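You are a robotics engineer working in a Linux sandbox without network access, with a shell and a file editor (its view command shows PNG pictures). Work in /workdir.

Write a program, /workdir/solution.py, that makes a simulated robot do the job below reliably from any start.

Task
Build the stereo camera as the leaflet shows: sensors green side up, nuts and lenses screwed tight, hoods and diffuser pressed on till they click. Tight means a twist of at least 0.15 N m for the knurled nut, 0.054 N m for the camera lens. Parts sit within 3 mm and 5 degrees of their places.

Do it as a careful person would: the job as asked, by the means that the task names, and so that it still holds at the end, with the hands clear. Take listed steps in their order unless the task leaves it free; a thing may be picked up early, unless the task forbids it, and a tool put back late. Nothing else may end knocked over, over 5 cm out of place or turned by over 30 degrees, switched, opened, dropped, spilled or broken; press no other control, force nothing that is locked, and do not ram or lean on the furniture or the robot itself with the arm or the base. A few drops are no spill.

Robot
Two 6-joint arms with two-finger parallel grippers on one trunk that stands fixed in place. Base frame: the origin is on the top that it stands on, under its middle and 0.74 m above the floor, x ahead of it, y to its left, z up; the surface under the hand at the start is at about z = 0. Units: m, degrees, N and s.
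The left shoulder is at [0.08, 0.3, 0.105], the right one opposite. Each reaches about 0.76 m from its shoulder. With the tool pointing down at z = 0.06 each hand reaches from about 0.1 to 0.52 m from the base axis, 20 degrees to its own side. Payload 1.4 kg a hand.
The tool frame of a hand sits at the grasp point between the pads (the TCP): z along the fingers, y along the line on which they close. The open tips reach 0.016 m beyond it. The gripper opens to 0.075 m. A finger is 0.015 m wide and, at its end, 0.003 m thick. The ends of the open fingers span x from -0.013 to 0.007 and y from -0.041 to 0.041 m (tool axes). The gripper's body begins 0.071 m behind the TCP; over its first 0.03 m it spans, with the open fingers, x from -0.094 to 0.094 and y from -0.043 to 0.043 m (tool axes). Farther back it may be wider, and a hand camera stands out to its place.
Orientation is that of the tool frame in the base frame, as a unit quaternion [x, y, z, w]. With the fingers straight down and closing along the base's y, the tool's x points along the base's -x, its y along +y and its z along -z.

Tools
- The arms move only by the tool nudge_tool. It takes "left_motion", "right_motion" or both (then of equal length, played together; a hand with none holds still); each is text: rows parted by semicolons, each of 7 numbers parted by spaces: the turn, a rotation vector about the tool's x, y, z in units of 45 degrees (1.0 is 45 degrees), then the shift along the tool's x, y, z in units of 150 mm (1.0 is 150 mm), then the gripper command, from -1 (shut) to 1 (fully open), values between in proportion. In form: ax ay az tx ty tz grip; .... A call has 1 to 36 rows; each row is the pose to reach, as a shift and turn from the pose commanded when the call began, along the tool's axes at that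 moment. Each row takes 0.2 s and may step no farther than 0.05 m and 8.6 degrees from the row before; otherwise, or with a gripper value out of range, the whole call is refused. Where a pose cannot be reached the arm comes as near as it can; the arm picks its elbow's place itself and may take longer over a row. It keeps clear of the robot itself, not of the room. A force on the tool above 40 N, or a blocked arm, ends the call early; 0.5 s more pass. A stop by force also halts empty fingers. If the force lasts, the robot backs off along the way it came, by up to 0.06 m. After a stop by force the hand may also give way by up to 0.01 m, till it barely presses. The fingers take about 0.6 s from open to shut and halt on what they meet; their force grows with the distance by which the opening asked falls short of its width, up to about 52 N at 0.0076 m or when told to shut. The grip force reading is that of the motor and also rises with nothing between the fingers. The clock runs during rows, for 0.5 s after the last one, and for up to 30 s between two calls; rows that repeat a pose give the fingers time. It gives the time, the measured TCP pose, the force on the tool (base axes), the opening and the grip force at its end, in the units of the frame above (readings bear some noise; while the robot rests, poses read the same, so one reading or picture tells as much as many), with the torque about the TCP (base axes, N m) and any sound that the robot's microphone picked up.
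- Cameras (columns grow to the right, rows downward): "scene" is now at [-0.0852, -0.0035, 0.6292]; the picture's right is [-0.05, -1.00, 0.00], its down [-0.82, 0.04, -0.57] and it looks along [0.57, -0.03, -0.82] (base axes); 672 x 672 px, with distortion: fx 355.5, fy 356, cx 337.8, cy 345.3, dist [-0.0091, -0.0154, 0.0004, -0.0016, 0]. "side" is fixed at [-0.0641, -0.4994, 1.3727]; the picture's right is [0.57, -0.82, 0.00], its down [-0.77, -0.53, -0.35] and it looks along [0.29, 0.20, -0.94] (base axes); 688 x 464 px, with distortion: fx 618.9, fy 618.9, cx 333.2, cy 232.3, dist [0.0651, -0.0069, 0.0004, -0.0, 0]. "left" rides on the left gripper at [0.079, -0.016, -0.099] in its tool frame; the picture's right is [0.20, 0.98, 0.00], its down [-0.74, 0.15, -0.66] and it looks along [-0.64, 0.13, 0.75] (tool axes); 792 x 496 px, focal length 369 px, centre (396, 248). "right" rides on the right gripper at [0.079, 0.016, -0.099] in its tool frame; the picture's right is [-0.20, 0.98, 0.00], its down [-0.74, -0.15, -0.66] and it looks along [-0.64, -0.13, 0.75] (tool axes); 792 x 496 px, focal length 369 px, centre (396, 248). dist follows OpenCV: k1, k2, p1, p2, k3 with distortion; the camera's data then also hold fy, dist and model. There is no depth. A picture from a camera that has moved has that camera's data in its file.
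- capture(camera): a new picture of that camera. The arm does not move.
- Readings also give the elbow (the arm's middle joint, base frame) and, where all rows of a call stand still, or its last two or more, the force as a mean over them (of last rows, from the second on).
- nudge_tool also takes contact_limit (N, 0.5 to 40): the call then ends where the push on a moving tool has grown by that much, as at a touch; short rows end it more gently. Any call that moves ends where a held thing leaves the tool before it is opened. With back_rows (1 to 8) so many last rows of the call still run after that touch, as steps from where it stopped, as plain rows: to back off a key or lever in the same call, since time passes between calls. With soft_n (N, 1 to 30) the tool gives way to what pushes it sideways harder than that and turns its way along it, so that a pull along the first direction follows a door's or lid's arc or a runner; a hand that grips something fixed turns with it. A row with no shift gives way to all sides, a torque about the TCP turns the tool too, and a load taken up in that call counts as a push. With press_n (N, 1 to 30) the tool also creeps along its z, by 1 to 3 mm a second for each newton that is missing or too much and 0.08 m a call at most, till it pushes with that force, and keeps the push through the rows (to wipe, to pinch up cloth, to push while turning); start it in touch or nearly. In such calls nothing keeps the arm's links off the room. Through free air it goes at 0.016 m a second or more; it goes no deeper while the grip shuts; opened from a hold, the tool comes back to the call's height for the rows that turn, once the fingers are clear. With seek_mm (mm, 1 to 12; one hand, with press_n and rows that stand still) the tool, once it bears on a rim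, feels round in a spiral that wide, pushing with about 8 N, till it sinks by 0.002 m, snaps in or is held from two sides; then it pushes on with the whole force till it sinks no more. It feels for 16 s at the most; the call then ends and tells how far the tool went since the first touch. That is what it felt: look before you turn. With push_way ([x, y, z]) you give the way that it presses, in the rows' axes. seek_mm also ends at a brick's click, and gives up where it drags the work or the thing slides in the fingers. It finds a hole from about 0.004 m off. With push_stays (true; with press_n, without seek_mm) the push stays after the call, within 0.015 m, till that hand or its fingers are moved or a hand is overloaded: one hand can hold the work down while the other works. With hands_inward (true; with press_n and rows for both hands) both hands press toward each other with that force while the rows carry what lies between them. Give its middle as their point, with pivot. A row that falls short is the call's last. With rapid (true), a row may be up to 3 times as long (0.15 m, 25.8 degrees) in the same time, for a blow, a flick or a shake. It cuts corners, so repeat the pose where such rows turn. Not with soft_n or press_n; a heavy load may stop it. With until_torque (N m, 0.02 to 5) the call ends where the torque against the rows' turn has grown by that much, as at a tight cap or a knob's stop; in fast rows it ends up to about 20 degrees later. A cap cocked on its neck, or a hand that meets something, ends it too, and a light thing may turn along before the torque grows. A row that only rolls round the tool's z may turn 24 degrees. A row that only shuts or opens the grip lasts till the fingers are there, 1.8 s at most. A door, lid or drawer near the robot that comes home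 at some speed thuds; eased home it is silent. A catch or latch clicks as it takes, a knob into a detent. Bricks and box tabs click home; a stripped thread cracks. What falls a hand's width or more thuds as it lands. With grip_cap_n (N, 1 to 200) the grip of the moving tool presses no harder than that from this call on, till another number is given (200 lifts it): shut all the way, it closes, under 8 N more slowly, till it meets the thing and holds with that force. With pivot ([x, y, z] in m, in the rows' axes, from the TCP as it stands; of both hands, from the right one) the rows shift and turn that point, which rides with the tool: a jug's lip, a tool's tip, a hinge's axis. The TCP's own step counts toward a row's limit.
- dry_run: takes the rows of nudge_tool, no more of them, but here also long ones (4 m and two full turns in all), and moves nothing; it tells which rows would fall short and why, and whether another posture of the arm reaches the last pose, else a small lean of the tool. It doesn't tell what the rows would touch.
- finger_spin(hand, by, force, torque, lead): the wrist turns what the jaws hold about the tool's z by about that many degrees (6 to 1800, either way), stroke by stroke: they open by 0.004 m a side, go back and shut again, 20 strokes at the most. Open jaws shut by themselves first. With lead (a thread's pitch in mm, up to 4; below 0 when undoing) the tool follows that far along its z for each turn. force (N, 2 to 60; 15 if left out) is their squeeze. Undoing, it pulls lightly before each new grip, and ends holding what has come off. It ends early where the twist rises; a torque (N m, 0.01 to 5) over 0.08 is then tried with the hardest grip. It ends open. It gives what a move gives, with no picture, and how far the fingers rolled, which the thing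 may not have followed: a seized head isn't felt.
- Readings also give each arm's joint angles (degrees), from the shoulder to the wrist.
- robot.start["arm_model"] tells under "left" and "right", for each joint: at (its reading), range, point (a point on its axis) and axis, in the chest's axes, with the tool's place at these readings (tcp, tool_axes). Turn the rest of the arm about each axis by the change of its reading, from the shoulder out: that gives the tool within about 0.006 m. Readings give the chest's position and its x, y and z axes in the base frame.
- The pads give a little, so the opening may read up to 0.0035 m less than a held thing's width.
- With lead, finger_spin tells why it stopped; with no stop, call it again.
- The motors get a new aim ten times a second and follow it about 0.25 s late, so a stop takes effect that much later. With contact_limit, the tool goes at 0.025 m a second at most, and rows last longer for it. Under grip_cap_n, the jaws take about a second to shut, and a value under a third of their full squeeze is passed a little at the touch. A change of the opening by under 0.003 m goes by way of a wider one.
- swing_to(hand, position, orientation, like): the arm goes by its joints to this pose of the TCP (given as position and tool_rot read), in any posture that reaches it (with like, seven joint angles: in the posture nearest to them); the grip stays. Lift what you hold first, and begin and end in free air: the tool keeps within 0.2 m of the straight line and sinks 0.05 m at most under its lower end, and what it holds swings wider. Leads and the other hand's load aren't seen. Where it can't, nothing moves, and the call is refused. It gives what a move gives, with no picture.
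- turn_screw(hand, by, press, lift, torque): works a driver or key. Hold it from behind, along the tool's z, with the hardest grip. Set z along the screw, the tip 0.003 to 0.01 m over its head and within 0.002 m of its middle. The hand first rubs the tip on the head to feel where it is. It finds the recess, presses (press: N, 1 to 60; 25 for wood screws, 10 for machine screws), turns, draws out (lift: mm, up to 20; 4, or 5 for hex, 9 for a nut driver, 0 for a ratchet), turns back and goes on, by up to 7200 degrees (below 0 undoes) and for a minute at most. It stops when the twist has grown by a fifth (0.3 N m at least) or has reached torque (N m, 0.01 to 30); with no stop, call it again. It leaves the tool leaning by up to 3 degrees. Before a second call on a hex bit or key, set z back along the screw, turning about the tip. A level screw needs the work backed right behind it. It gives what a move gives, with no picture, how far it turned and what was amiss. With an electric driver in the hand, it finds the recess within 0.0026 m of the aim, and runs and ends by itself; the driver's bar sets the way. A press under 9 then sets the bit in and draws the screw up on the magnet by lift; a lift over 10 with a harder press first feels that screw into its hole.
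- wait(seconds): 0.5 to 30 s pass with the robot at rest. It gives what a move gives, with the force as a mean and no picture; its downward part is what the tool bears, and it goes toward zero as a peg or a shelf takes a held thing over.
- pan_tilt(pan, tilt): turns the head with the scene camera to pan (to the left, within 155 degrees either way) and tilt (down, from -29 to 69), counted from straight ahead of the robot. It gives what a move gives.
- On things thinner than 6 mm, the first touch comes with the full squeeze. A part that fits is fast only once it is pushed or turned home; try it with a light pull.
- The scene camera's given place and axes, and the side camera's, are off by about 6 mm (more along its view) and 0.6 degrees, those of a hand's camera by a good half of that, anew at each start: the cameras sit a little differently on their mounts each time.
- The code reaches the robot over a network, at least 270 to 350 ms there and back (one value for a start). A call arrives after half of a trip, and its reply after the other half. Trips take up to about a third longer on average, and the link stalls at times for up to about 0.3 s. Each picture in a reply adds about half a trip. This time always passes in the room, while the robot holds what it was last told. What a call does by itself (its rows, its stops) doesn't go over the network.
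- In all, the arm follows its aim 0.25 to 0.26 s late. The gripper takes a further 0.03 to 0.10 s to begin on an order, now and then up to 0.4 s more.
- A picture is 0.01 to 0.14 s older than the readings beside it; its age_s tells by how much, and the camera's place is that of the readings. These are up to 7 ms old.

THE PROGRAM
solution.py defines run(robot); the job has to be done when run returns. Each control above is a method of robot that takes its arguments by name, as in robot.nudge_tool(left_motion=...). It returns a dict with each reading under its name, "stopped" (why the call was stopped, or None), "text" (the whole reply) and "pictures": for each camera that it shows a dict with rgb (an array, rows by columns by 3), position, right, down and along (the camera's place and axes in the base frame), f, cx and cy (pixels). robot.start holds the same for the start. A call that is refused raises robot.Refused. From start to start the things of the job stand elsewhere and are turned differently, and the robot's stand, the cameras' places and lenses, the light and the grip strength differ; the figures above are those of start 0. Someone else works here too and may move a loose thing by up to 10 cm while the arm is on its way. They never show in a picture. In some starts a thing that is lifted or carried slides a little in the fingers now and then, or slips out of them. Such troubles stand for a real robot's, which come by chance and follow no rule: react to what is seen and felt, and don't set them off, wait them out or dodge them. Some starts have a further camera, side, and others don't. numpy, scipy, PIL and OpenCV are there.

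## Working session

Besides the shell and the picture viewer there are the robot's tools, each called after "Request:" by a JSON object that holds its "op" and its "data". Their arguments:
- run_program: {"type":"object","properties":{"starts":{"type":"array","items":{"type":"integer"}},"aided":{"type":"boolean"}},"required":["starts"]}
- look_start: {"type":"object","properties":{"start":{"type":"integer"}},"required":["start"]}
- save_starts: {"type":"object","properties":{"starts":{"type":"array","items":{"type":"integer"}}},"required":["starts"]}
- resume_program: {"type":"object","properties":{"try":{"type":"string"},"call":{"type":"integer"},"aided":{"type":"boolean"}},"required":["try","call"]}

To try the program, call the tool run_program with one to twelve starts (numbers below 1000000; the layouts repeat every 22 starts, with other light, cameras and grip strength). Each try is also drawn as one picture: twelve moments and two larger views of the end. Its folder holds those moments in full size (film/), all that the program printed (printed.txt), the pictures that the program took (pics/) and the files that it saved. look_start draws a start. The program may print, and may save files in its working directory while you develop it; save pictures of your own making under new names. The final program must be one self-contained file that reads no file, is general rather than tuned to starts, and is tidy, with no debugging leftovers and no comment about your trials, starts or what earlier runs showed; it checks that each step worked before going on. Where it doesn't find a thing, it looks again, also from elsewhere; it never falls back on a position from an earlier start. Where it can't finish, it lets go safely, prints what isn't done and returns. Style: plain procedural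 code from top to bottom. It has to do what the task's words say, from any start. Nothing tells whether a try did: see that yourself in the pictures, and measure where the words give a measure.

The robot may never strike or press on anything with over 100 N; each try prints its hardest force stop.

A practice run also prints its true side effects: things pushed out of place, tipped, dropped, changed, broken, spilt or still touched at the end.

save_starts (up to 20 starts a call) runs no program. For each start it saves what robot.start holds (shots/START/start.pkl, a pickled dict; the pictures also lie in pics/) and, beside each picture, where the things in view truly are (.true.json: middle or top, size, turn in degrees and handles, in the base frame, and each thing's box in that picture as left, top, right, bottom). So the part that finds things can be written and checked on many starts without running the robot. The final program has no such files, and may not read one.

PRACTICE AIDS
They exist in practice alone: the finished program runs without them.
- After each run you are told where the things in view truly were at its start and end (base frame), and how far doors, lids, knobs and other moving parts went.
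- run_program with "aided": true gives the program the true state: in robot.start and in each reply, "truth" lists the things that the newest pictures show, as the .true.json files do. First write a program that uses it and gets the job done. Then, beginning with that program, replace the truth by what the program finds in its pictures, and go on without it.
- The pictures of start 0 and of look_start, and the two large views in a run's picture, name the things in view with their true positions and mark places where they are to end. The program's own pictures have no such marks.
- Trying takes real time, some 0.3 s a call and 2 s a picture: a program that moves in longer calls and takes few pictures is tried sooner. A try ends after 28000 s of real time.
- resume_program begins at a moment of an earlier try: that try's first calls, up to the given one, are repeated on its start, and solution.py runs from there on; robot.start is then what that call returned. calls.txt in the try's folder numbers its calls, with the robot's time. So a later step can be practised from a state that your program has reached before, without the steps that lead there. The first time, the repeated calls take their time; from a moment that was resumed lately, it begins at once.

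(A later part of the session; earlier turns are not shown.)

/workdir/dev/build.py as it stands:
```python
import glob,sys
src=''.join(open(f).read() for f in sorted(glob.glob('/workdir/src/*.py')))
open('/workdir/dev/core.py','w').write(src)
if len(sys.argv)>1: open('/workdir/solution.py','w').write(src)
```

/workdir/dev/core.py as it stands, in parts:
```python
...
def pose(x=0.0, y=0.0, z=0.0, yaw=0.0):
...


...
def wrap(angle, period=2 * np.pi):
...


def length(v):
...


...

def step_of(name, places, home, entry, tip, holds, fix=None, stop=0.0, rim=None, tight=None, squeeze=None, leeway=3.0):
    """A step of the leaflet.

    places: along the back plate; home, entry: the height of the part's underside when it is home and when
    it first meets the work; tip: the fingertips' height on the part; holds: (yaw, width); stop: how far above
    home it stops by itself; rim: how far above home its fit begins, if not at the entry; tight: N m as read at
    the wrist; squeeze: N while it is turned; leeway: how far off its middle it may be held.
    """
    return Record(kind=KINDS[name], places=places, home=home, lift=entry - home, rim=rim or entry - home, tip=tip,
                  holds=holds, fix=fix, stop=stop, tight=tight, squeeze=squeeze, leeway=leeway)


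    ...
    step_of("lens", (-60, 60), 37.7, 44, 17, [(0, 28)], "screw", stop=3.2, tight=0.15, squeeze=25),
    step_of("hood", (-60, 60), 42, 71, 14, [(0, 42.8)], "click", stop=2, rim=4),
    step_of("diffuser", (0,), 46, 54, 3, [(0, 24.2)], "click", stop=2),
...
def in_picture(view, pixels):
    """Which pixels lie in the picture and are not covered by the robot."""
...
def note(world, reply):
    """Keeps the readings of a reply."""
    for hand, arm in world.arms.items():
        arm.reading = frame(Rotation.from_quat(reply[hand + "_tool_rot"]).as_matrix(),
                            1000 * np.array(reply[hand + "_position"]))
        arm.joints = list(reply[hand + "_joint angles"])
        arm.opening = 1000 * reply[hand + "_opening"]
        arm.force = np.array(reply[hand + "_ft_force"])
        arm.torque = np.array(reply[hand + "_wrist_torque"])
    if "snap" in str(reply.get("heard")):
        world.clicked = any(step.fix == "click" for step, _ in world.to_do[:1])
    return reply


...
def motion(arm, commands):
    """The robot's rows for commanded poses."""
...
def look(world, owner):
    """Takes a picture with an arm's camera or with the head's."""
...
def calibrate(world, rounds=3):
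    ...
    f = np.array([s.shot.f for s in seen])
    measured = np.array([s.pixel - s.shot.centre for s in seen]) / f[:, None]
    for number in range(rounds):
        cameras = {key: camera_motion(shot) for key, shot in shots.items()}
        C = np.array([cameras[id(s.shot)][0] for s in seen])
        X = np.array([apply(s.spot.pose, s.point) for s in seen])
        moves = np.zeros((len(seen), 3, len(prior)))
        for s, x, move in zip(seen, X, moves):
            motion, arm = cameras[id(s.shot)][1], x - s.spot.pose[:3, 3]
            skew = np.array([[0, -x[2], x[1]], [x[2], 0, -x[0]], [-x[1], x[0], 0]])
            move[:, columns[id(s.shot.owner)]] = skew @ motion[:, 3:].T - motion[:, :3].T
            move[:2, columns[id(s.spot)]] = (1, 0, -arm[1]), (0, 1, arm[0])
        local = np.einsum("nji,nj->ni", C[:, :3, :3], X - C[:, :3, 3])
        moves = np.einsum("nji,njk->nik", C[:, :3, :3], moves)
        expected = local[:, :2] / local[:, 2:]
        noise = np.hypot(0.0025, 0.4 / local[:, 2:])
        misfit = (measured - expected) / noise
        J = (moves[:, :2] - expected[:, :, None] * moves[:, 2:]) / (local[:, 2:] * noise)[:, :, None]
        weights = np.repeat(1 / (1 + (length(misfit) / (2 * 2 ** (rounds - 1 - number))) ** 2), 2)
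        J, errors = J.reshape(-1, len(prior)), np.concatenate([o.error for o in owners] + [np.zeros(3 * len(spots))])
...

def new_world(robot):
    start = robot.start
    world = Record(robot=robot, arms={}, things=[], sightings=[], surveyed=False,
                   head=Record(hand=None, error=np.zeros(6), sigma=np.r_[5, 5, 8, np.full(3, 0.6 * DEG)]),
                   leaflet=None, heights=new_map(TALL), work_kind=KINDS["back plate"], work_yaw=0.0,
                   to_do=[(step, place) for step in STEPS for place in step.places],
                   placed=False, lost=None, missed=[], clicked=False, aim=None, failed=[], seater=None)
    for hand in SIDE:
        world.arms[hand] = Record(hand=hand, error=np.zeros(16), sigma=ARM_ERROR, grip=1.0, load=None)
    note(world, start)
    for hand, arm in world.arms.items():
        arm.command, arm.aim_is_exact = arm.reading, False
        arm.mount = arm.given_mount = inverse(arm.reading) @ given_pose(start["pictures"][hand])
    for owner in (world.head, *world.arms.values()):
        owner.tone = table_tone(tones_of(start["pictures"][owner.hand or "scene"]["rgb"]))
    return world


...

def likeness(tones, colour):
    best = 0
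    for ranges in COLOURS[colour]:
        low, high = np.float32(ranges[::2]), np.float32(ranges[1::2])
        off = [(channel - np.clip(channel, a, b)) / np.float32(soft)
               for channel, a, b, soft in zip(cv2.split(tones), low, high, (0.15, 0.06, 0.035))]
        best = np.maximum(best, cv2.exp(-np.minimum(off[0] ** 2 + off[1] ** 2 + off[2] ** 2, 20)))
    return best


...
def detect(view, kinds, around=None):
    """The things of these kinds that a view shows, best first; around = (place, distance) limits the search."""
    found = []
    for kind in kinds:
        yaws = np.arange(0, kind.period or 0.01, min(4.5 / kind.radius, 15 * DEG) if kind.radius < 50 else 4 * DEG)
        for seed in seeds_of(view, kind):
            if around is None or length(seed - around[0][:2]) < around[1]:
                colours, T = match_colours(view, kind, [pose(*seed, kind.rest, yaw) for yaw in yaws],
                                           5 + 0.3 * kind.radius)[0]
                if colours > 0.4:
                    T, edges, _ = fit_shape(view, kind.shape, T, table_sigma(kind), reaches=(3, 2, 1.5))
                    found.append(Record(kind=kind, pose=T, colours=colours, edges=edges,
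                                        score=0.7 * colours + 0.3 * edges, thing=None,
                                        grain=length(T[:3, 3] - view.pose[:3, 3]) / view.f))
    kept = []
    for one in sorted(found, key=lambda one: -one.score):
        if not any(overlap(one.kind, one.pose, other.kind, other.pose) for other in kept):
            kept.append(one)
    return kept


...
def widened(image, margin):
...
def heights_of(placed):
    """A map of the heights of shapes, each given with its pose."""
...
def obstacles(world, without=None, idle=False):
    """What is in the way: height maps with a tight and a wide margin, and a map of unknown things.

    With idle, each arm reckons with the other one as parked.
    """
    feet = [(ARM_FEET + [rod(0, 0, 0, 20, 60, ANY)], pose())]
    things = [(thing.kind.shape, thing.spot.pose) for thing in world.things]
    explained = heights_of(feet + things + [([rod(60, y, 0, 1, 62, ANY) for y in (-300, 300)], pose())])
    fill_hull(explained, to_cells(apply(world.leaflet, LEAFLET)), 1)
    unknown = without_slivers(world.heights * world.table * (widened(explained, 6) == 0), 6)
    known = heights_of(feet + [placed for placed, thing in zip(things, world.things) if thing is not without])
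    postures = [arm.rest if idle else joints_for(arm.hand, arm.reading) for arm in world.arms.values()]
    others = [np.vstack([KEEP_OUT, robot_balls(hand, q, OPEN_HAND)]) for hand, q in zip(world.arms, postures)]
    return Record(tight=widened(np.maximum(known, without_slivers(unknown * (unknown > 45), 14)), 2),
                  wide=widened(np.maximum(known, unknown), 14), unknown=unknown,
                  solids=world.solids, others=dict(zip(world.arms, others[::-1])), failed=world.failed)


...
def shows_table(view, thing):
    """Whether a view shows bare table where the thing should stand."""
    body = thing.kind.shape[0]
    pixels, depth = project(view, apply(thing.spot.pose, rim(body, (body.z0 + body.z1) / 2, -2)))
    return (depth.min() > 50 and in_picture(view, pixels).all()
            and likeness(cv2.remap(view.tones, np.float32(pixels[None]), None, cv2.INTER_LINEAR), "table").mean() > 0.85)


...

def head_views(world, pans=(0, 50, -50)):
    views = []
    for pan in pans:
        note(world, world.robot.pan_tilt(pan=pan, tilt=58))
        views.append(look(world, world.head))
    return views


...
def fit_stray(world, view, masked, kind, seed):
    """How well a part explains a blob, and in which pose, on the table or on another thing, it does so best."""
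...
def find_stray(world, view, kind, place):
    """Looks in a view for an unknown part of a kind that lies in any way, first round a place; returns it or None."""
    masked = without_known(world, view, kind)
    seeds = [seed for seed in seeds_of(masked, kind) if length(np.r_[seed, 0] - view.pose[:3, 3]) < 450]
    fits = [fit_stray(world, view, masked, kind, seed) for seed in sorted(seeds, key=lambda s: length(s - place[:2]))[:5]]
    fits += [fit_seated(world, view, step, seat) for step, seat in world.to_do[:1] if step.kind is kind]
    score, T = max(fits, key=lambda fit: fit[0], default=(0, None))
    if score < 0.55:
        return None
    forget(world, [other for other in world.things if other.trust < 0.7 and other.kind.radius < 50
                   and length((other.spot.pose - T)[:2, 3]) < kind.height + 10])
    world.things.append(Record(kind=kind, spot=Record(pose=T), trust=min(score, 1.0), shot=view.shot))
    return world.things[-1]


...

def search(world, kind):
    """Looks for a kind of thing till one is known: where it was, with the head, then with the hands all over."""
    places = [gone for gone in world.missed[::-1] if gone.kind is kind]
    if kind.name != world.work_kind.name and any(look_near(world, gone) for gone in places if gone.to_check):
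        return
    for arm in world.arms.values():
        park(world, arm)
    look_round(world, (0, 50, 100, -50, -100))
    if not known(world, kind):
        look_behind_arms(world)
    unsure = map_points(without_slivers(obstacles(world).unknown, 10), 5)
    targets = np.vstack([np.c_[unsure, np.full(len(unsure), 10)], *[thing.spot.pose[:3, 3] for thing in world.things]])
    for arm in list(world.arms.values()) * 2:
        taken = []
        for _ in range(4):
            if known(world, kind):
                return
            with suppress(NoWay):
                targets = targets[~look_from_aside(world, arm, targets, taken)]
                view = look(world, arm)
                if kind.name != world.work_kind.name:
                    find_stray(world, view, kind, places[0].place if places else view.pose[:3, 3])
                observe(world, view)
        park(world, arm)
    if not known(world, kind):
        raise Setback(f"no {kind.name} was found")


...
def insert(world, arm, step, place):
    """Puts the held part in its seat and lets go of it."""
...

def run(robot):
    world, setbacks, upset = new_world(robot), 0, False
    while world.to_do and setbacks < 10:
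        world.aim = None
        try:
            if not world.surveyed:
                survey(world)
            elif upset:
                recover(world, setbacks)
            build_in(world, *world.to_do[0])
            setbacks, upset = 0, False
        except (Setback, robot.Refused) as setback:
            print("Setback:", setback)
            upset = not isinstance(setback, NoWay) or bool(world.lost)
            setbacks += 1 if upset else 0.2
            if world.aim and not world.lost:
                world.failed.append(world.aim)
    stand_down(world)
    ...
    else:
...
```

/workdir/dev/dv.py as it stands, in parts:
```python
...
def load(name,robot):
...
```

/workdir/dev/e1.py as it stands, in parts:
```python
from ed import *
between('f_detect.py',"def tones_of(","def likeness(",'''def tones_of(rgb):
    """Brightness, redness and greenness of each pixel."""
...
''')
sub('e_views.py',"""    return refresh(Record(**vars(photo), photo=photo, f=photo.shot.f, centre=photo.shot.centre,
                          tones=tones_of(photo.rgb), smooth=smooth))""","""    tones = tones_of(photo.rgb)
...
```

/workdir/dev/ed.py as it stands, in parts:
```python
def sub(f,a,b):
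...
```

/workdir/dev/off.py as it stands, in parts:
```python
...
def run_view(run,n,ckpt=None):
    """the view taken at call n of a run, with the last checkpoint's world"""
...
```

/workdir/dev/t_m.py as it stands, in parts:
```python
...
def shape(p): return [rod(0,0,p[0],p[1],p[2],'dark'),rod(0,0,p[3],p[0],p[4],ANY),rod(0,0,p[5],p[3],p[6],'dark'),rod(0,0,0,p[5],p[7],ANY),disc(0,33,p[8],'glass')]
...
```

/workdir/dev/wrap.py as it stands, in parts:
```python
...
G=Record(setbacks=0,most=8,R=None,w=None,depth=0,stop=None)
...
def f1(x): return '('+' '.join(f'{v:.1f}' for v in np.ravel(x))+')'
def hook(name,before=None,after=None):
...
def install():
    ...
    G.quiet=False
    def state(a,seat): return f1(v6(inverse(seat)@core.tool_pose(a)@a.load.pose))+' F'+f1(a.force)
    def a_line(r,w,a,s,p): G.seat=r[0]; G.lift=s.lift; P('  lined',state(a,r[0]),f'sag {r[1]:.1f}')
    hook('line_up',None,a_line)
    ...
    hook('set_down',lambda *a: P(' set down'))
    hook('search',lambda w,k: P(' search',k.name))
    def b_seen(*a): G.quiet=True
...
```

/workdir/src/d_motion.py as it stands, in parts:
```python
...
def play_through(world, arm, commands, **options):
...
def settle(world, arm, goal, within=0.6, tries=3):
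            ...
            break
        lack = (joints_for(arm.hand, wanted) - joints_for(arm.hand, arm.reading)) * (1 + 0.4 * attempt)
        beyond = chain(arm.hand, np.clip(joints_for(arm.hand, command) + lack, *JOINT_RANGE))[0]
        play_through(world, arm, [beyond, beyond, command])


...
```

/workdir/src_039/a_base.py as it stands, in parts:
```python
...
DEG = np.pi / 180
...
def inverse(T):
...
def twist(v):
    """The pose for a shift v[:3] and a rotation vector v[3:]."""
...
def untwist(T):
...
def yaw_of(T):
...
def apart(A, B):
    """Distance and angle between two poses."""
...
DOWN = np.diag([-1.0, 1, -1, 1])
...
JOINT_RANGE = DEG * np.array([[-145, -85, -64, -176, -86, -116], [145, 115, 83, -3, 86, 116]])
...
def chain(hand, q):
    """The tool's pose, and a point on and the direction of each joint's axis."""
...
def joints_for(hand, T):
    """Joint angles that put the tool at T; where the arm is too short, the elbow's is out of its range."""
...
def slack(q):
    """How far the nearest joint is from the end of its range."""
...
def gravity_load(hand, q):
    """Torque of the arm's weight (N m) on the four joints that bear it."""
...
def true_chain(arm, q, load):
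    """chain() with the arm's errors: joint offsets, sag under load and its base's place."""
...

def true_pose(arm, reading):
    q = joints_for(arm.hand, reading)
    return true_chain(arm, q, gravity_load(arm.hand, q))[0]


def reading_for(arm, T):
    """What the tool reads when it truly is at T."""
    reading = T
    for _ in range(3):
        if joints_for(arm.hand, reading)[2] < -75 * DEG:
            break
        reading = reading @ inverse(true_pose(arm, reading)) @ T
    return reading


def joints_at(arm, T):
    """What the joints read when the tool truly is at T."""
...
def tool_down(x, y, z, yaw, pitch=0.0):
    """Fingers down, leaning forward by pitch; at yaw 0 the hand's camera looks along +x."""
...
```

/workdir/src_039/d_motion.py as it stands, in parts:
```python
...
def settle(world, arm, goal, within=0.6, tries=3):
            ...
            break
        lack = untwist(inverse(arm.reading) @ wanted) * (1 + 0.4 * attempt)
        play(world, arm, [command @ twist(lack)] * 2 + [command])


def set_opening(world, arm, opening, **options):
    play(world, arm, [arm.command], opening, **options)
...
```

Request:
{"op": "resume_program", "data": {"try": "039_start112", "call": 338, "aided": true}}

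```text
start 112: the program ran to its end; ended at 564 s after 15 calls; force stops 1, the hardest at 48 N; side effects: none; picture: runs/040_start112/film.png
truly, at the start (base frame, m): camera back plate middle [0.341, 0.253, 0.027], turned -87.0 degrees; sensor board middle [0.224, 0.527, 0.004], turned -100.0 degrees; light filter middle [0.308, 0.522, 0.016], turned -99.0 degrees; lens holder middle [0.427, 0.505, 0.012], turned 123.0 degrees; brass spacer middle [0.465, 0.163, 0.015], turned -110.0 degrees; sensor board middle [0.331, 0.634, 0.004], turned -117.0 degrees; light filter middle [0.296, 0.449, 0.016], turned -99.0 degrees; lens holder middle [0.112, 0.424, 0.012], turned -132.0 degrees; brass spacer middle [0.483, 0.593, 0.015], turned -68.0 degrees; blue projector middle [0.479, 0.426, 0.023], turned -87.0 degrees; orange front plate middle [0.239, 0.215, 0.019], turned -91.0 degrees; knurled nut middle [0.587, 0.041, 0.008], turned -78.0 degrees; camera lens middle [0.415, 0.018, 0.017], turned 124.0 degrees; lens hood middle [0.386, -0.166, 0.018], turned -80.0 degrees; knurled nut middle [0.486, 0.219, 0.008], turned 101.0 degrees; camera lens middle [0.285, 0.023, 0.017], turned 5.0 degrees
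truly, at the end (base frame, m): camera back plate middle [0.341, 0.253, 0.027], turned -86.0 degrees; sensor board middle [0.345, 0.193, 0.012], turned 93.0 degrees; light filter middle [0.337, 0.313, 0.018], turned -86.0 degrees; lens holder middle [0.337, 0.312, 0.032], turned 93.0 degrees; brass spacer middle [0.334, 0.36, 0.023], turned -92.0 degrees; sensor board middle [0.337, 0.313, 0.012], turned -86.0 degrees; light filter middle [0.345, 0.193, 0.018], turned 94.0 degrees; lens holder middle [0.345, 0.193, 0.032], turned -87.0 degrees; brass spacer middle [0.489, 0.609, 0.007], turned -68.0 degrees; blue projector middle [0.341, 0.253, 0.031], turned -177.0 degrees; orange front plate middle [0.239, 0.215, 0.019], turned -91.0 degrees; knurled nut middle [0.587, 0.041, 0.008], turned -78.0 degrees; camera lens middle [0.415, 0.018, 0.017], turned 124.0 degrees; lens hood middle [0.386, -0.166, 0.018], turned -80.0 degrees; knurled nut middle [0.486, 0.219, 0.008], turned 101.0 degrees; camera lens middle [0.285, 0.023, 0.017], turned 5.0 degrees
```

```bash
cd /workdir; cut -c1-260 runs/040_start112/out.txt
```

```text
[338 543s]  plan left pitch 0 q6 -107 w16 cost 2.6 True (475.7 601.3 27.5) trust 0.85
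[341 549s]  observe left True 2 of 12
[341 549s]  plan left pitch 0 q6 -107 w16 cost 1.9 True (476.2 601.7 27.5) trust 0.85
[346 555s] settle cmd [  31.2   68.7  -76.2    7.5   -0.  -105.4] wanted [  31.2   68.7  -76.2    7.5   -0.  -105.4] read [  31.1   58.9  -57.    -8.6   -0.1 -106.3] [-31.2, 58.9, 0.0, 32.9, 81.5, 89.9, -106.4] over [  31.2   69.2  -76.2   13.7    0.  -104.5]
[346 555s]   share 0 every row is in reach
[346 555s]   share 0.3 every row is in reach
[346 555s]   share 0.6 left hand would fall short: row 1 (row 1: joint 4 at its end (1 is at the shoulder); short by 0.004 m and 2.0 degrees; no clear posture reaches the last pose from here; it does with the tool turned by
[346 555s]   share 1 left hand would fall short: row 1 (row 1: joint 4 at its end (1 is at the shoulder); short by 0.017 m and 6.0 degrees; no clear posture reaches the last pose from here; it does with the tool turned by
[349 564s]    !! nudge_tool stopped in row 6 (left hand): the force on the tool passed its limit at 48 N (the readings are from after the  {}
[349 564s] SETBACK the arm was stopped on its way ['pick', 'take_up', 'settle', 'settle', 'play_through']
Traceback (most recent call last):
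  File "/workdir/dev/wrap.py", line 161, in main
    if body: return body(w)
                    ~~~~^^^
  File "solution.py", line 16, in <lambda>
    W.main(robot,resume='/workdir/runs/039_start112/w338.pkl.gz',body=lambda w: core.pick(w,*w.to_do[0]))
                                                                                ~~~~~~~~~^^^^^^^^^^^^^^^
  File "/workdir/dev/core.py", line 2036, in pick
    take_up(world, arm, plan.load, thing, T @ plan.turned)
    ~~~~~~~^^^^^^^^^^^^^^^^^^^^^^^^^^^^^^^^^^^^^^^^^^^^^^^
  File "/workdir/dev/wrap.py", line 14, in g
    r=f(*a,**k)
  File "/workdir/dev/core.py", line 2000, in take_up
    settle(world, arm, clear, within=1.5)
    ~~~~~~^^^^^^^^^^^^^^^^^^^^^^^^^^^^^^^
  File "solution.py", line 13, in settle
    old(world,arm,goal,**k)
    ~~~^^^^^^^^^^^^^^^^^^^^
  File "/workdir/dev/core.py", line 625, in settle
    play_through(world, arm, [beyond, beyond, command])
    ~~~~~~~~~~~~^^^^^^^^^^^^^^^^^^^^^^^^^^^^^^^^^^^^^^^
  File "/workdir/dev/core.py", line 609, in play_through
    raise Setback("the arm was stopped on its way")
core.Setback: the arm was stopped on its way
[349 564s] end cpu3
```

```bash
cd /workdir; cat > /tmp/e2.py <<'E'
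import sys; sys.path.insert(0,'/workdir/dev')
from ed import *
sub('a_base.py','''def true_pose(arm, reading):
    q = joints_for(arm.hand, reading)
    return true_chain(arm, q, gravity_load(arm.hand, q))[0]


def reading_for(arm, T):
    """What the tool reads when it truly is at T."""
    reading = T
    for _ in range(3):
        if joints_for(arm.hand, reading)[2] < -75 * DEG:
            break
        reading = reading @ inverse(true_pose(arm, reading)) @ T
    return reading
''','''def error_at(arm, reading):
    """Where the tool truly is, counted from where it is read."""
    q = joints_for(arm.hand, reading)
    return inverse(chain(arm.hand, q)[0]) @ true_chain(arm, q, gravity_load(arm.hand, q))[0]


def true_pose(arm, reading):
    return reading @ error_at(arm, reading)


def reading_for(arm, T):
    """What the tool reads when it truly is at T."""
    reading = T
    for _ in range(3):
        reading = T @ inverse(error_at(arm, reading))
    return reading
''')
sub('d_motion.py','''        lack = (joints_for(arm.hand, wanted) - joints_for(arm.hand, arm.reading)) * (1 + 0.4 * attempt)
        beyond = chain(arm.hand, np.clip(joints_for(arm.hand, command) + lack, *JOINT_RANGE))[0]
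        play_through(world, arm, [beyond, beyond, command])
''','''        lack = untwist(inverse(arm.reading) @ wanted) * (1 + 0.4 * attempt)
        beyond = [command @ twist(share * lack) for share in (1, 0.7, 0.4)]
        beyond = [T for T in beyond if slack(joints_for(arm.hand, T)) > -DEG]
        play_through(world, arm, beyond[:1] * 2 + [command])
''')
E
python /tmp/e2.py; python dev/build.py; cd dev; cat > t_r.py <<'E'
from off import *
run='039_start112'
w,v=run_view(run,346,357); a=w.arms['left']
y=yaw_of(v.tool@DOWN)
for z in (27.5,52.5,54,58,62,65,70,80):
    T=tool_down(476.1,601.7,z,y); r=reading_for(a,T); print(z,(joints_at(a,T)/DEG).round(1), r[:3,3].round(1), np.round(apart(true_pose(a,r),T),3))
E
python t_r.py; cat t_plan.py | head -30
```

```text
27.5 [  31.2   55.3  -45.2  -13.5   -0.2 -106.7] [479.3 603.1  32.3] [0. 0.]
52.5 [  31.2   56.8  -53.8   -6.4   -0.2 -106.7] [479.4 602.8  57.3] [0. 0.]
54 [  31.2   57.   -54.4   -5.9   -0.2 -106.7] [479.4 602.8  58.8] [0. 0.]
58 [  31.2   57.5  -56.3   -4.6   -0.2 -106.7] [479.4 602.7  62.8] [0. 0.]
62 [  31.2   58.1  -58.4   -3.1   -0.2 -106.7] [479.4 602.7  66.8] [0. 0.]
65 [  31.2   58.6  -60.1   -1.9   -0.2 -106.7] [479.4 602.7  69.8] [0. 0.]
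70 [  31.2   59.8  -63.7    0.4   -0.2 -106.7] [479.4 602.6  74.7] [0. 0.]
80 [  31.2   65.   -76.2    7.9   -0.2 -106.7] [479.4 602.4  84.7] [0. 0.]
from off import *
import os,traceback
Ideal.swing_to=lambda s,**k: s.r
Ideal.dry_run=lambda s,**k: {'text':''}
def world_of(n):
    w=surveyed(n); r={}
    for h,a in w.arms.items():
        r[h+'_tool_rot']=Rotation.from_matrix(a.reading[:3,:3]).as_quat(); r[h+'_position']=a.reading[:3,3]/1000; r[h+'_opening']=.075; r[h+'_joint angles']=[0]; r[h+'_ft_force']=r[h+'_wrist_torque']=[0,0,0]
    w.robot=Ideal(r); note(w,w.robot.r); return w
for n in map(int,sys.argv[1:]) if __name__=='__main__' else []:
    w=world_of(n); t=time.time(); o=f'{n}: '; low=[]
    while w.to_do:
        step,place=w.to_do[0]; o+=step.kind.name.split()[-1][:4]+' '
        for attempt in range(4):
          try:
            w.aim=None
            for i in range(3):
                if not known(w,step.kind): raise Setback('unknown')
                p=plan_pick(w,step,place); a=p.arm
                o+=f'{a.hand[0]}{wrap.pitch_of(p.poses[0]):.0f}'
                down=go_over(w,a,p.poses,p.load.width+ROOM,-p.poses[0][:3,2]); follow(w,a,down+p.poses[::-1],opening=p.load.width); a.load=p.load; forget(w,[p.thing])
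                np.minimum(w.heights,step.kind.rest,out=w.heights,where=widened(heights_of([(step.kind.shape,p.thing.spot.pose)]),6)>0)
                follow(w,a,[raised(p.poses[0],10)]); rise(w,obstacles(w),a,UP if p.poses[0][2,2]<-.9 else -p.poses[0][:3,2])
                sp=obstacles(w)
                if p.direct:
                    c,tu=best_seat(w,sp,a,step,place,a.load); seat=seat_of(w,step,place)@tu; first=tool_over(a,seat,step.lift+9)
                    follow(w,a,go_over(w,a,[tool_over(a,seat,0),first])+[tool_over(a,seat,0)]); let_go(w,a); break
                g=plan_drop(w,sp,a,a.load,pose())
                if g is None: raise Setback('no room')
                follow(w,a,go_over(w,a,[g[0],raised(g[0],10)])+[g[0]]); T=tool_pose(a)@a.load.pose; w.things.append(Record(kind=step.kind,spot=Record(pose=pose(*T[:2,3],0,yaw_of(T))),trust=2,shot=None)); let_go(w,a,-g[0][:3,2]); o+='>'
```

```bash
cd /workdir; cat > dev/lint.py <<'E'
import ast,re,collections
src=open('/workdir/dev/core.py').read(); tree=ast.parse(src)
for i,l in enumerate(src.split('\n'),1):
    if len(l)>120 or l!=l.rstrip(): print('long',i,len(l),l.strip()[:70])
loads=collections.Counter(n.id for n in ast.walk(tree) if isinstance(n,ast.Name) and isinstance(n.ctx,ast.Load))
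attrs=collections.Counter(n.attr for n in ast.walk(tree) if isinstance(n,ast.Attribute) and isinstance(n.ctx,ast.Load))
top=set()
for n in tree.body:
    if isinstance(n,(ast.FunctionDef,ast.ClassDef)): top.add(n.name)
    elif isinstance(n,ast.Assign): top|={m.id for t in n.targets for m in ast.walk(t) if isinstance(m,ast.Name)}
    elif isinstance(n,(ast.Import,ast.ImportFrom)): top|={a.asname or a.name for a in n.names}
print('unused top',[t for t in top if not loads[t]])
import builtins
nodoc=[]
for f in tree.body:
    if not isinstance(f,ast.FunctionDef): continue
    st={n.id for n in ast.walk(f) if isinstance(n,ast.Name) and isinstance(n.ctx,ast.Store)}|{a.arg for n in ast.walk(f) if isinstance(n,ast.arguments) for a in n.args+[x for x in(n.kwarg,n.vararg) if x]}|{n.name for n in ast.walk(f) if isinstance(n,ast.FunctionDef) and n is not f}|{n.name for n in ast.walk(f) if isinstance(n,ast.ExceptHandler) and n.name}
    ld={n.id for n in ast.walk(f) if isinstance(n,ast.Name) and isinstance(n.ctx,ast.Load)}
    if st-ld-{'_'}: print('unused in',f.name,st-ld-{'_'})
    if ld-st-top-set(dir(builtins)): print('UNDEFINED in',f.name,ld-st-top-set(dir(builtins)))
    if st&top: print('shadows in',f.name,st&top)
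    if not ast.get_docstring(f) and f.end_lineno-f.lineno>4: nodoc.append(f.name)
print('no doc',nodoc)
kw={k.arg for n in ast.walk(tree) if isinstance(n,ast.Call) and getattr(n.func,'id','')=='Record' for k in n.keywords if k.arg}|{n.attr for n in ast.walk(tree) if isinstance(n,ast.Attribute) and isinstance(n.ctx,ast.Store)}
print('fields never read',[k for k in kw if not attrs[k]])
print(len(src.split('\n')),'lines')
E
python dev/lint.py
```

```text
long 1396 121 and likeness(cv2.remap(view.tones, np.float32(pixels[None]), None, cv2
long 1675 122 fits = [fit_stray(world, view, masked, kind, seed) for seed in sorted(
unused top ['run']
shadows in step_of {'rim'}
shadows in fit_edges {'search'}
shadows in calibrate {'motion'}
shadows in obstacles {'known'}
shadows in refit {'search'}
no doc ['new_world', 'likeness', 'head_views', 'run']
fields never read ['edges', 'force']
2395 lines
```

```bash
cd /workdir; cat > /tmp/e3.py <<'E'
import sys; sys.path.insert(0,'/workdir/dev')
from ed import *
sub('h_survey.py','''    return (depth.min() > 50 and in_picture(view, pixels).all()
            and likeness(cv2.remap(view.tones, np.float32(pixels[None]), None, cv2.INTER_LINEAR), "table").mean() > 0.85)
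''','''    tones = cv2.remap(view.tones, np.float32(pixels[None]), None, cv2.INTER_LINEAR)
    return depth.min() > 50 and in_picture(view, pixels).all() and likeness(tones, "table").mean() > 0.85
''')
sub('hb_stray.py','''    fits = [fit_stray(world, view, masked, kind, seed) for seed in sorted(seeds, key=lambda s: length(s - place[:2]))[:5]]
''','''    seeds.sort(key=lambda seed: length(seed - place[:2]))
    fits = [fit_stray(world, view, masked, kind, seed) for seed in seeds[:5]]
''')
sub('b_parts.py','stop=0.0, rim=None, tight=None, squeeze=None, leeway=3.0):','stop=0.0, fit=None, tight=None, squeeze=None, leeway=3.0):')
sub('b_parts.py','rim: how far above home its fit begins, if not at the entry;','fit: how far above home it meets a close rim, if not at the entry;')
sub('b_parts.py','''fit: how far above home it meets a close rim, if not at the entry; tight: N m as read at
    the wrist; squeeze: N while it is turned; leeway: how far off its middle it may be held.''','''fit: how far above home it meets a close rim, if not at the entry; tight: N m as
    read at the wrist; squeeze: N while it is turned; leeway: how far off its middle it may be held.''')
sub('b_parts.py','rim=rim or entry - home','rim=fit or entry - home')
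sub('b_parts.py','stop=2, rim=4)','stop=2, fit=4)')
sub('e_views.py','''            motion, arm = cameras[id(s.shot)][1], x - s.spot.pose[:3, 3]''','''            slopes, lever = cameras[id(s.shot)][1], x - s.spot.pose[:3, 3]''')
sub('e_views.py','skew @ motion[:, 3:].T - motion[:, :3].T','skew @ slopes[:, 3:].T - slopes[:, :3].T')
sub('e_views.py','(1, 0, -arm[1]), (0, 1, arm[0])','(1, 0, -lever[1]), (0, 1, lever[0])')
sub('g_space.py','    known = heights_of(feet + [placed','    solid = heights_of(feet + [placed')
sub('g_space.py','widened(np.maximum(known, without_slivers','widened(np.maximum(solid, without_slivers')
sub('g_space.py','widened(np.maximum(known, unknown), 14)','widened(np.maximum(solid, unknown), 14)')
sub('hb_stray.py','def search(world, kind):','def look_for(world, kind):')
sub('j_handle.py','search(world, kind)','look_for(world, kind)')
sub('f_detect.py','''                    found.append(Record(kind=kind, pose=T, colours=colours, edges=edges,
                                        score=0.7 * colours + 0.3 * edges, thing=None,
                                        grain=length(T[:3, 3] - view.pose[:3, 3]) / view.f))''','''                    found.append(Record(kind=kind, pose=T, colours=colours, score=0.7 * colours + 0.3 * edges,
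                                        thing=None, grain=length(T[:3, 3] - view.pose[:3, 3]) / view.f))''')
sub('d_motion.py','''        arm.force = np.array(reply[hand + "_ft_force"])
''','')
sub('e_views.py','''def new_world(robot):
''','''def new_world(robot):
    """All that is known of the robot, the table and the job, as it is before the first look."""
''')
sub('f_detect.py','''def likeness(tones, colour):
''','''def likeness(tones, colour):
    """How well each tone fits a colour, from 0 to 1."""
''')
sub('h_survey.py','''def head_views(world, pans=(0, 50, -50)):
''','''def head_views(world, pans=(0, 50, -50)):
    """Turns the head to each pan and takes a picture."""
''')
sub('l_build.py','''def run(robot):
''','''def run(robot):
    """Surveys the table, then builds the parts in, in the leaflet's order; a step that fails is tried again."""
''')
sub('l_build.py','''            print("Setback:", setback)
''','''            print(f"Setback with the {world.to_do[0][0].kind.name}: {setback}")
''')
s=open('/workdir/dev/wrap.py').read()
s=s.replace("hook('search',","hook('look_for',").replace("+' F'+f1(a.force)","+' F'+f1(G.R.last.get(a.hand+'_ft_force',[0]))").replace("G.lift=s.lift","G.lift=s.rim")
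open('/workdir/dev/wrap.py','w').write(s)
E
python /tmp/e3.py; python dev/build.py; python dev/lint.py; for c in table steel mirror dark hole white pale shade paper green teal blue glass brass gleam orange wood wall; do echo -n "$c:$(grep -o "\"$c\"" dev/core.py | wc -l) "; done; echo; ls shots/9/pics shots/31/pics; python - <<'E'
import json
for n in (9,31):
  for t in json.load(open(f'/workdir/shots/{n}/pics/000_scene.true.json'))['things']: print(n,t['name'],t['centre'],t.get('size'),t.get('yaw'))
E
```

```text
unused top ['run']
no doc []
fields never read []
2398 lines
table:7 steel:9 mirror:2 dark:12 hole:2 white:2 pale:4 shade:2 paper:2 green:3 teal:2 blue:3 glass:2 brass:3 gleam:2 orange:5 wood:5 wall:2 
shots/31/pics:
000_left.json
000_left.png
000_left.true.json
000_right.json
000_right.png
000_right.true.json
000_scene.json
000_scene.png
000_scene.true.json
000_side.json
000_side.png
000_side.true.json

shots/9/pics:
000_left.json
000_left.png
000_left.true.json
000_right.json
000_right.png
000_right.true.json
000_scene.json
000_scene.png
000_scene.true.json
000_side.json
000_side.png
000_side.true.json
9 camera back plate [0.453, -0.009, 0.027] [0.252, 0.056, 0.054] -5.0
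9 sensor board [0.117, 0.213, 0.004] [0.04, 0.036, 0.008] 100.0
9 light filter [0.125, -0.053, 0.016] [0.04, 0.024, 0.004] 29.0
9 lens holder [0.44, 0.069, 0.012] [0.04, 0.021, 0.024] 8.0
9 brass spacer [0.147, 0.051, 0.015] [0.016, 0.016, 0.029] 163.0
9 sensor board [0.068, 0.139, 0.004] [0.04, 0.036, 0.008] 139.0
9 light filter [0.19, -0.017, 0.016] [0.04, 0.024, 0.004] 29.0
9 lens holder [0.347, -0.246, 0.012] [0.04, 0.021, 0.024] 4.0
9 brass spacer [0.213, 0.125, 0.015] [0.016, 0.016, 0.029] -158.0
9 blue projector [0.554, 0.119, 0.023] [0.034, 0.034, 0.046] 5.0
9 orange front plate [0.43, -0.105, 0.019] [0.252, 0.056, 0.009] 0.0
9 knurled nut [0.256, 0.012, 0.008] [0.024, 0.024, 0.015] -96.0
9 camera lens [0.512, -0.206, 0.017] [0.028, 0.028, 0.033] -180.0
9 lens hood [0.726, -0.182, 0.018] [0.043, 0.043, 0.036] -43.0
9 knurled nut [0.458, -0.253, 0.008] [0.024, 0.024, 0.015] 147.0
9 camera lens [0.605, -0.094, 0.017] [0.028, 0.028, 0.033] -50.0
31 camera back plate [0.453, -0.009, 0.027] [0.252, 0.056, 0.054] -5.0
31 sensor board [0.117, 0.213, 0.004] [0.04, 0.036, 0.008] 100.0
31 light filter [0.125, -0.053, 0.016] [0.04, 0.024, 0.004] 29.0
31 lens holder [0.44, 0.069, 0.012] [0.04, 0.021, 0.024] 8.0
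31 brass spacer [0.147, 0.051, 0.015] [0.016, 0.016, 0.029] 163.0
31 sensor board [0.068, 0.139, 0.004] [0.04, 0.036, 0.008] 139.0
31 light filter [0.19, -0.017, 0.016] [0.04, 0.024, 0.004] 29.0
31 lens holder [0.347, -0.246, 0.012] [0.04, 0.021, 0.024] 4.0
31 brass spacer [0.213, 0.125, 0.015] [0.016, 0.016, 0.029] -158.0
31 blue projector [0.554, 0.119, 0.023] [0.034, 0.034, 0.046] 5.0
31 orange front plate [0.43, -0.105, 0.019] [0.252, 0.056, 0.009] 0.0
31 knurled nut [0.256, 0.012, 0.008] [0.024, 0.024, 0.015] -96.0
31 camera lens [0.512, -0.206, 0.017] [0.028, 0.028, 0.033] -180.0
31 lens hood [0.726, -0.182, 0.018] [0.043, 0.043, 0.036] -43.0
31 knurled nut [0.458, -0.253, 0.008] [0.024, 0.024, 0.015] 147.0
31 camera lens [0.605, -0.094, 0.017] [0.028, 0.028, 0.033] -50.0
```

Request:
{"op": "look_start", "data": {"start": 9}}

```text
time: 0.0
left_position: [0.2976, 0.2431, 0.13]
left_tool_rot: [0.0, 1.0, -0.002, -0.006]
left_ft_force: [0.2, 0.6, -0.2]
left_wrist_torque: [0.01, -0.01, -0.03]
left_opening: 0.0749
left_grip_force: 0.0
left_joint angles: [11.2, 3.8, 0.0, 99.6, 77.2, 89.7, 11.2]
left_elbow: [0.0971, 0.293, 0.3682]
right_position: [0.3973, -0.2969, 0.1254]
right_tool_rot: [0.0, 1.0, 0.003, -0.006]
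right_ft_force: [0.3, 0.7, 0.6]
right_wrist_torque: [0.02, -0.02, -0.01]
right_opening: 0.0749
right_grip_force: 0.0
right_joint angles: [0.4, 25.4, 0.0, 73.5, 81.9, 89.7, 0.4]
right_elbow: [0.1929, -0.299, 0.3441]
chest position: [-0.0001, -0.0002, 0.1049]
chest axes: [[1.0, 0.0, 0.0], [0.0, 1.0, 0.0], [0.0, 0.0, 1.0]]
head pan, tilt: [2.5, 54.7]
pictures: runs/041_start9/pics/000_scene.png, runs/041_start9/pics/000_right.png, runs/041_start9/pics/000_left.png, runs/041_start9/pics/000_side.png
```

```bash
cd /workdir; python - <<'E'
import cv2,numpy as np
ims=[cv2.imread(f'runs/041_start9/pics/000_{c}.png') for c in ('scene','side','left','right')]
ims=[cv2.resize(i,(int(i.shape[1]*620/i.shape[0]),620)) for i in ims]
a=np.hstack(ims[:2]); b=np.hstack(ims[2:]); W=max(a.shape[1],b.shape[1])
cv2.imwrite('view/c.png',np.vstack([np.pad(x,((0,0),(0,W-x.shape[1]),(0,0))) for x in (a,b)]))
E
ls -d runs/*_start9 runs/*_start31 runs/*_start119 2>/dev/null
```

```text
runs/025_start9
runs/026_start9
runs/041_start9
```

View /workdir/view/c.png

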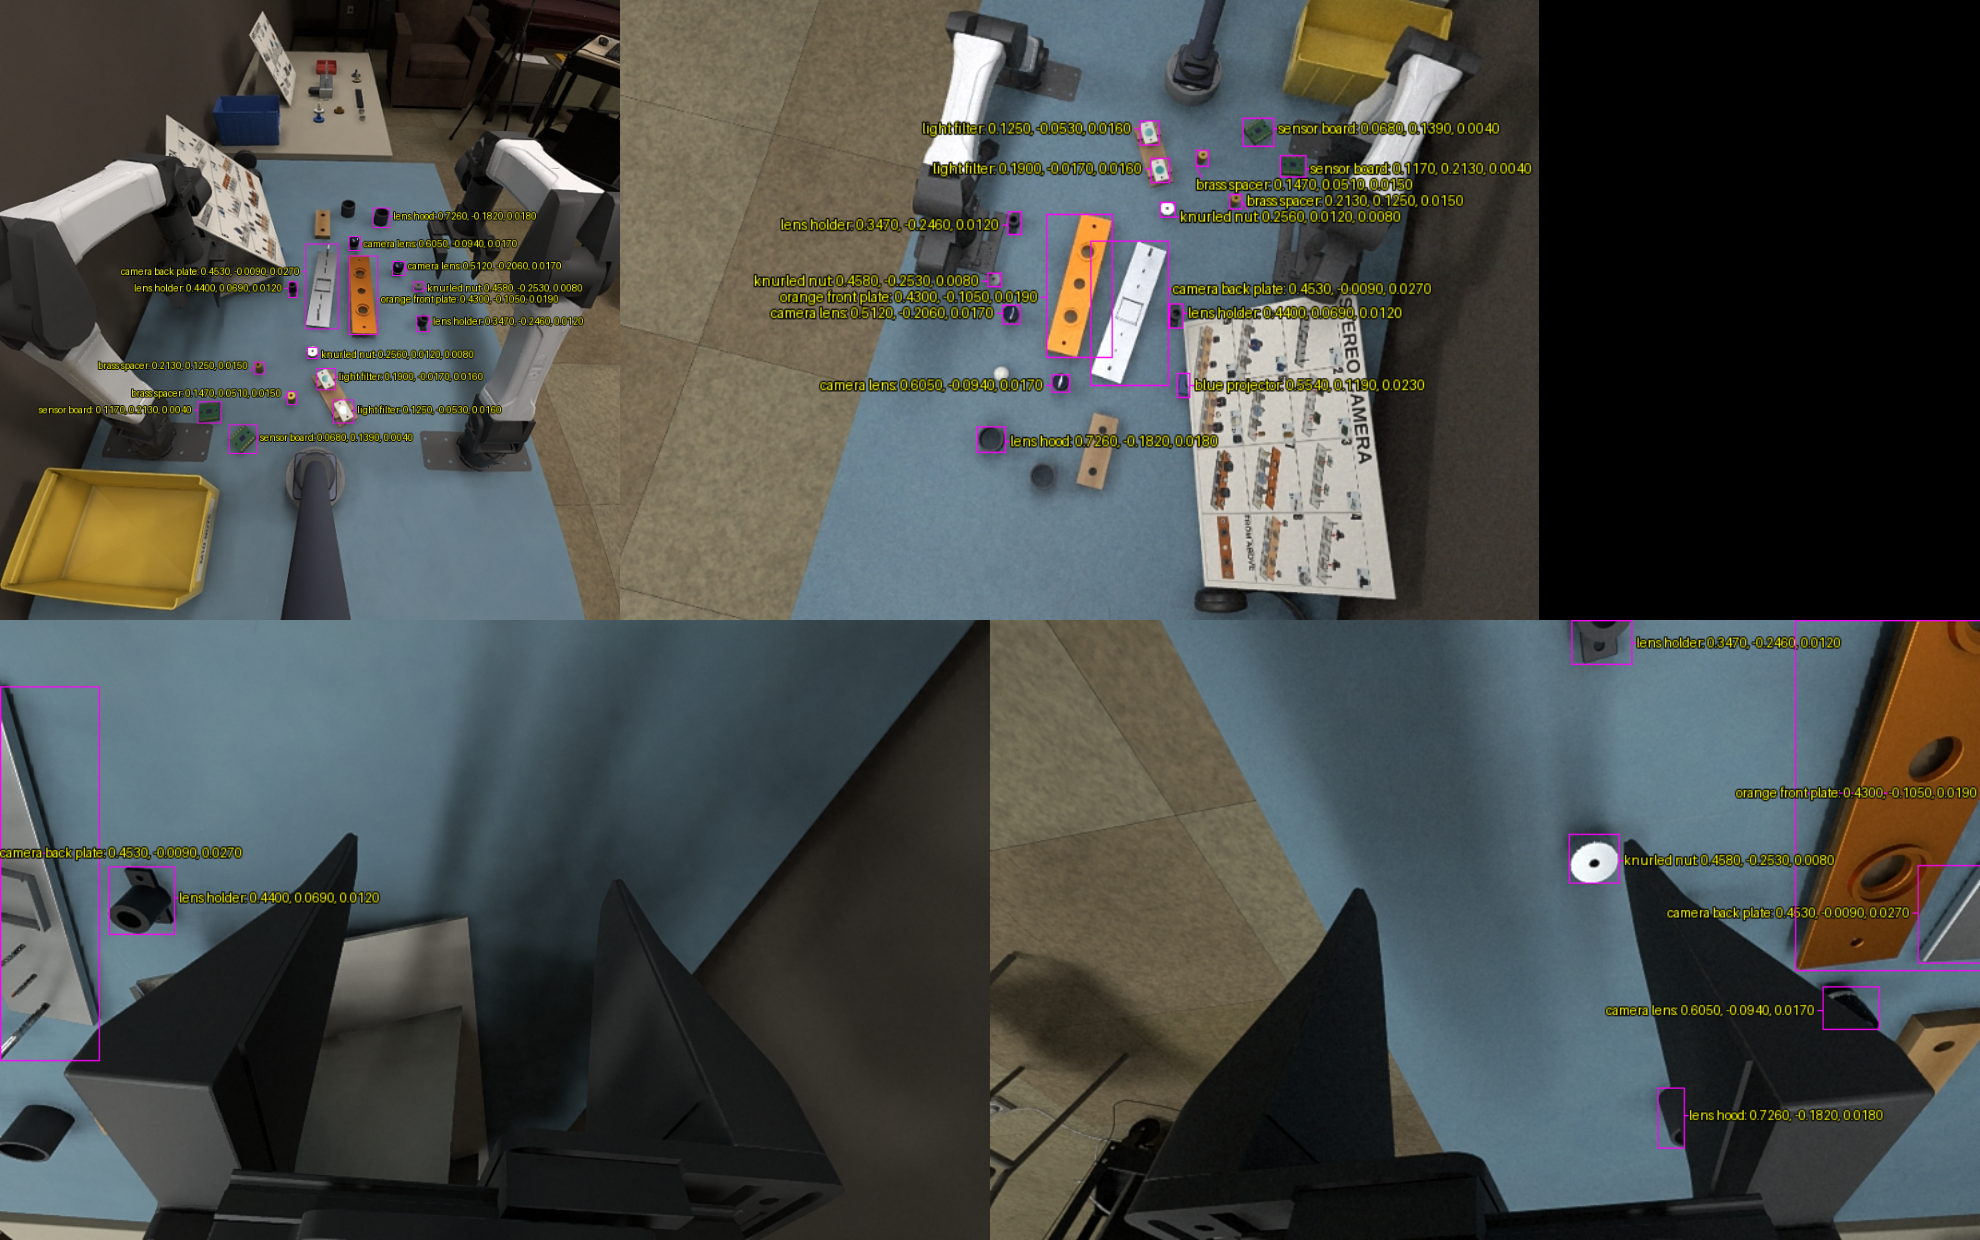

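```bash
cd /workdir; python - <<'E'
import cv2,numpy as np,json,glob
P=np.array([.554,.119,.023]); out=[]
for f in sorted(glob.glob('runs/02[56]_start9/pics/*.png'))+glob.glob('shots/9/pics/*.png')+glob.glob('shots/31/pics/*.png'):
    d=json.load(open(f[:-4]+'.json')); X=np.array([d['right'],d['down'],d['along']])@(P-d['position'])
    if X[2]<.05: continue
    u,v=X[:2]/X[2]*d['f']+[d['cx'],d['cy']]; im=None
    W,H=2*d['cx'],2*d['cy']
    if 20<u<W-20 and 20<v<H-20 and (d['position'][1]<.08): out.append((X[2]/d['f'],f,u,v,np.round(d['position'],2)))
out.sort(key=lambda o:o[0]); ims=[]; last=[]
for g,f,u,v,p in out:
    if any(np.linalg.norm(p-q)<.08 for q in last): continue
    last.append(p); im=cv2.imread(f); s=int(.22/g)
    c=cv2.resize(cv2.getRectSubPix(im,(s,s),(u,v)),(400,400),interpolation=cv2.INTER_CUBIC); c=np.uint8(255*(c/255)**.7); cv2.putText(c,str(p),(5,20),0,.6,(0,255,255),2); ims.append(c)
    if len(ims)==8: break
while len(ims)<8: ims.append(0*ims[0])
cv2.imwrite('view/c.png',np.vstack([np.hstack(ims[:4]),np.hstack(ims[4:])]))
E
grep -h "room wall" runs/02[56]_start9/out.txt | tail -2; tail -3 runs/026_start9/out.txt | cut -c1-200
```

```text
[18 25s] room wall 91 441 leaflet (667.0 144.2) 108
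[74 143s] room wall 90 434 leaflet (665.0 136.0) 107
[74 143s] room wall 90 434 leaflet (665.0 136.0) 107
[74 143s] surveyed 19 of 16 nut88:1 filt79:1 boar74:1 diff87@616,-197 boar64:2 hood83@764,-84 hood85:2 filt82:1 hold84:1 lens81:0 spac84:1 spac86:1 hold86:1 plat86:1 plat85:1 nut86:1 nut37@413,247 len
[74 143s] end cpu33
```

View /workdir/view/c.png

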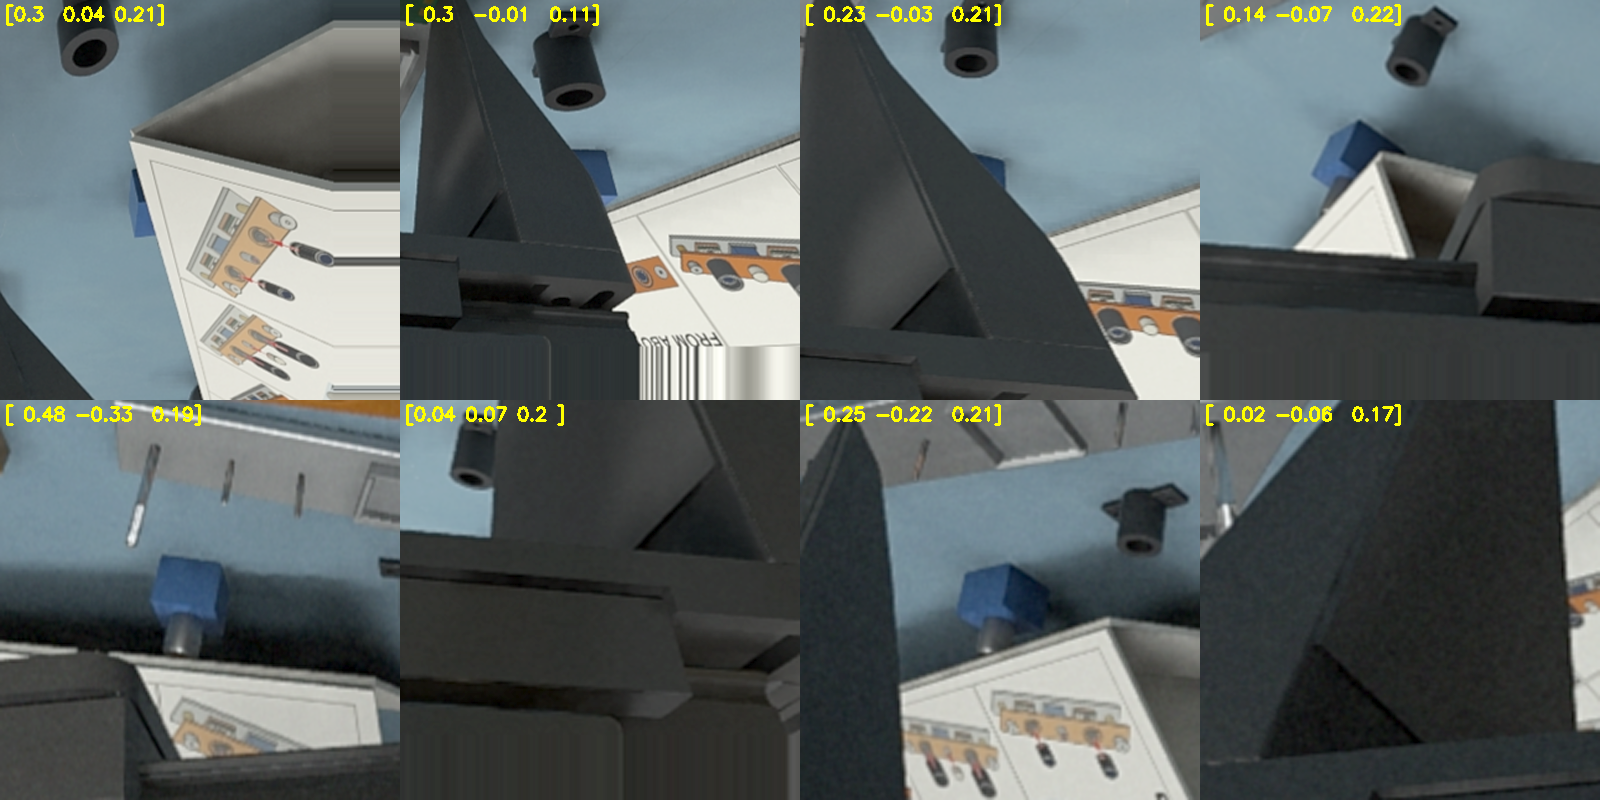

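```bash
cd /workdir; python dev/build.py 1; cp -r src src_042; python -c "import ast;ast.parse(open('solution.py').read())"
```

```text
(no output)
```

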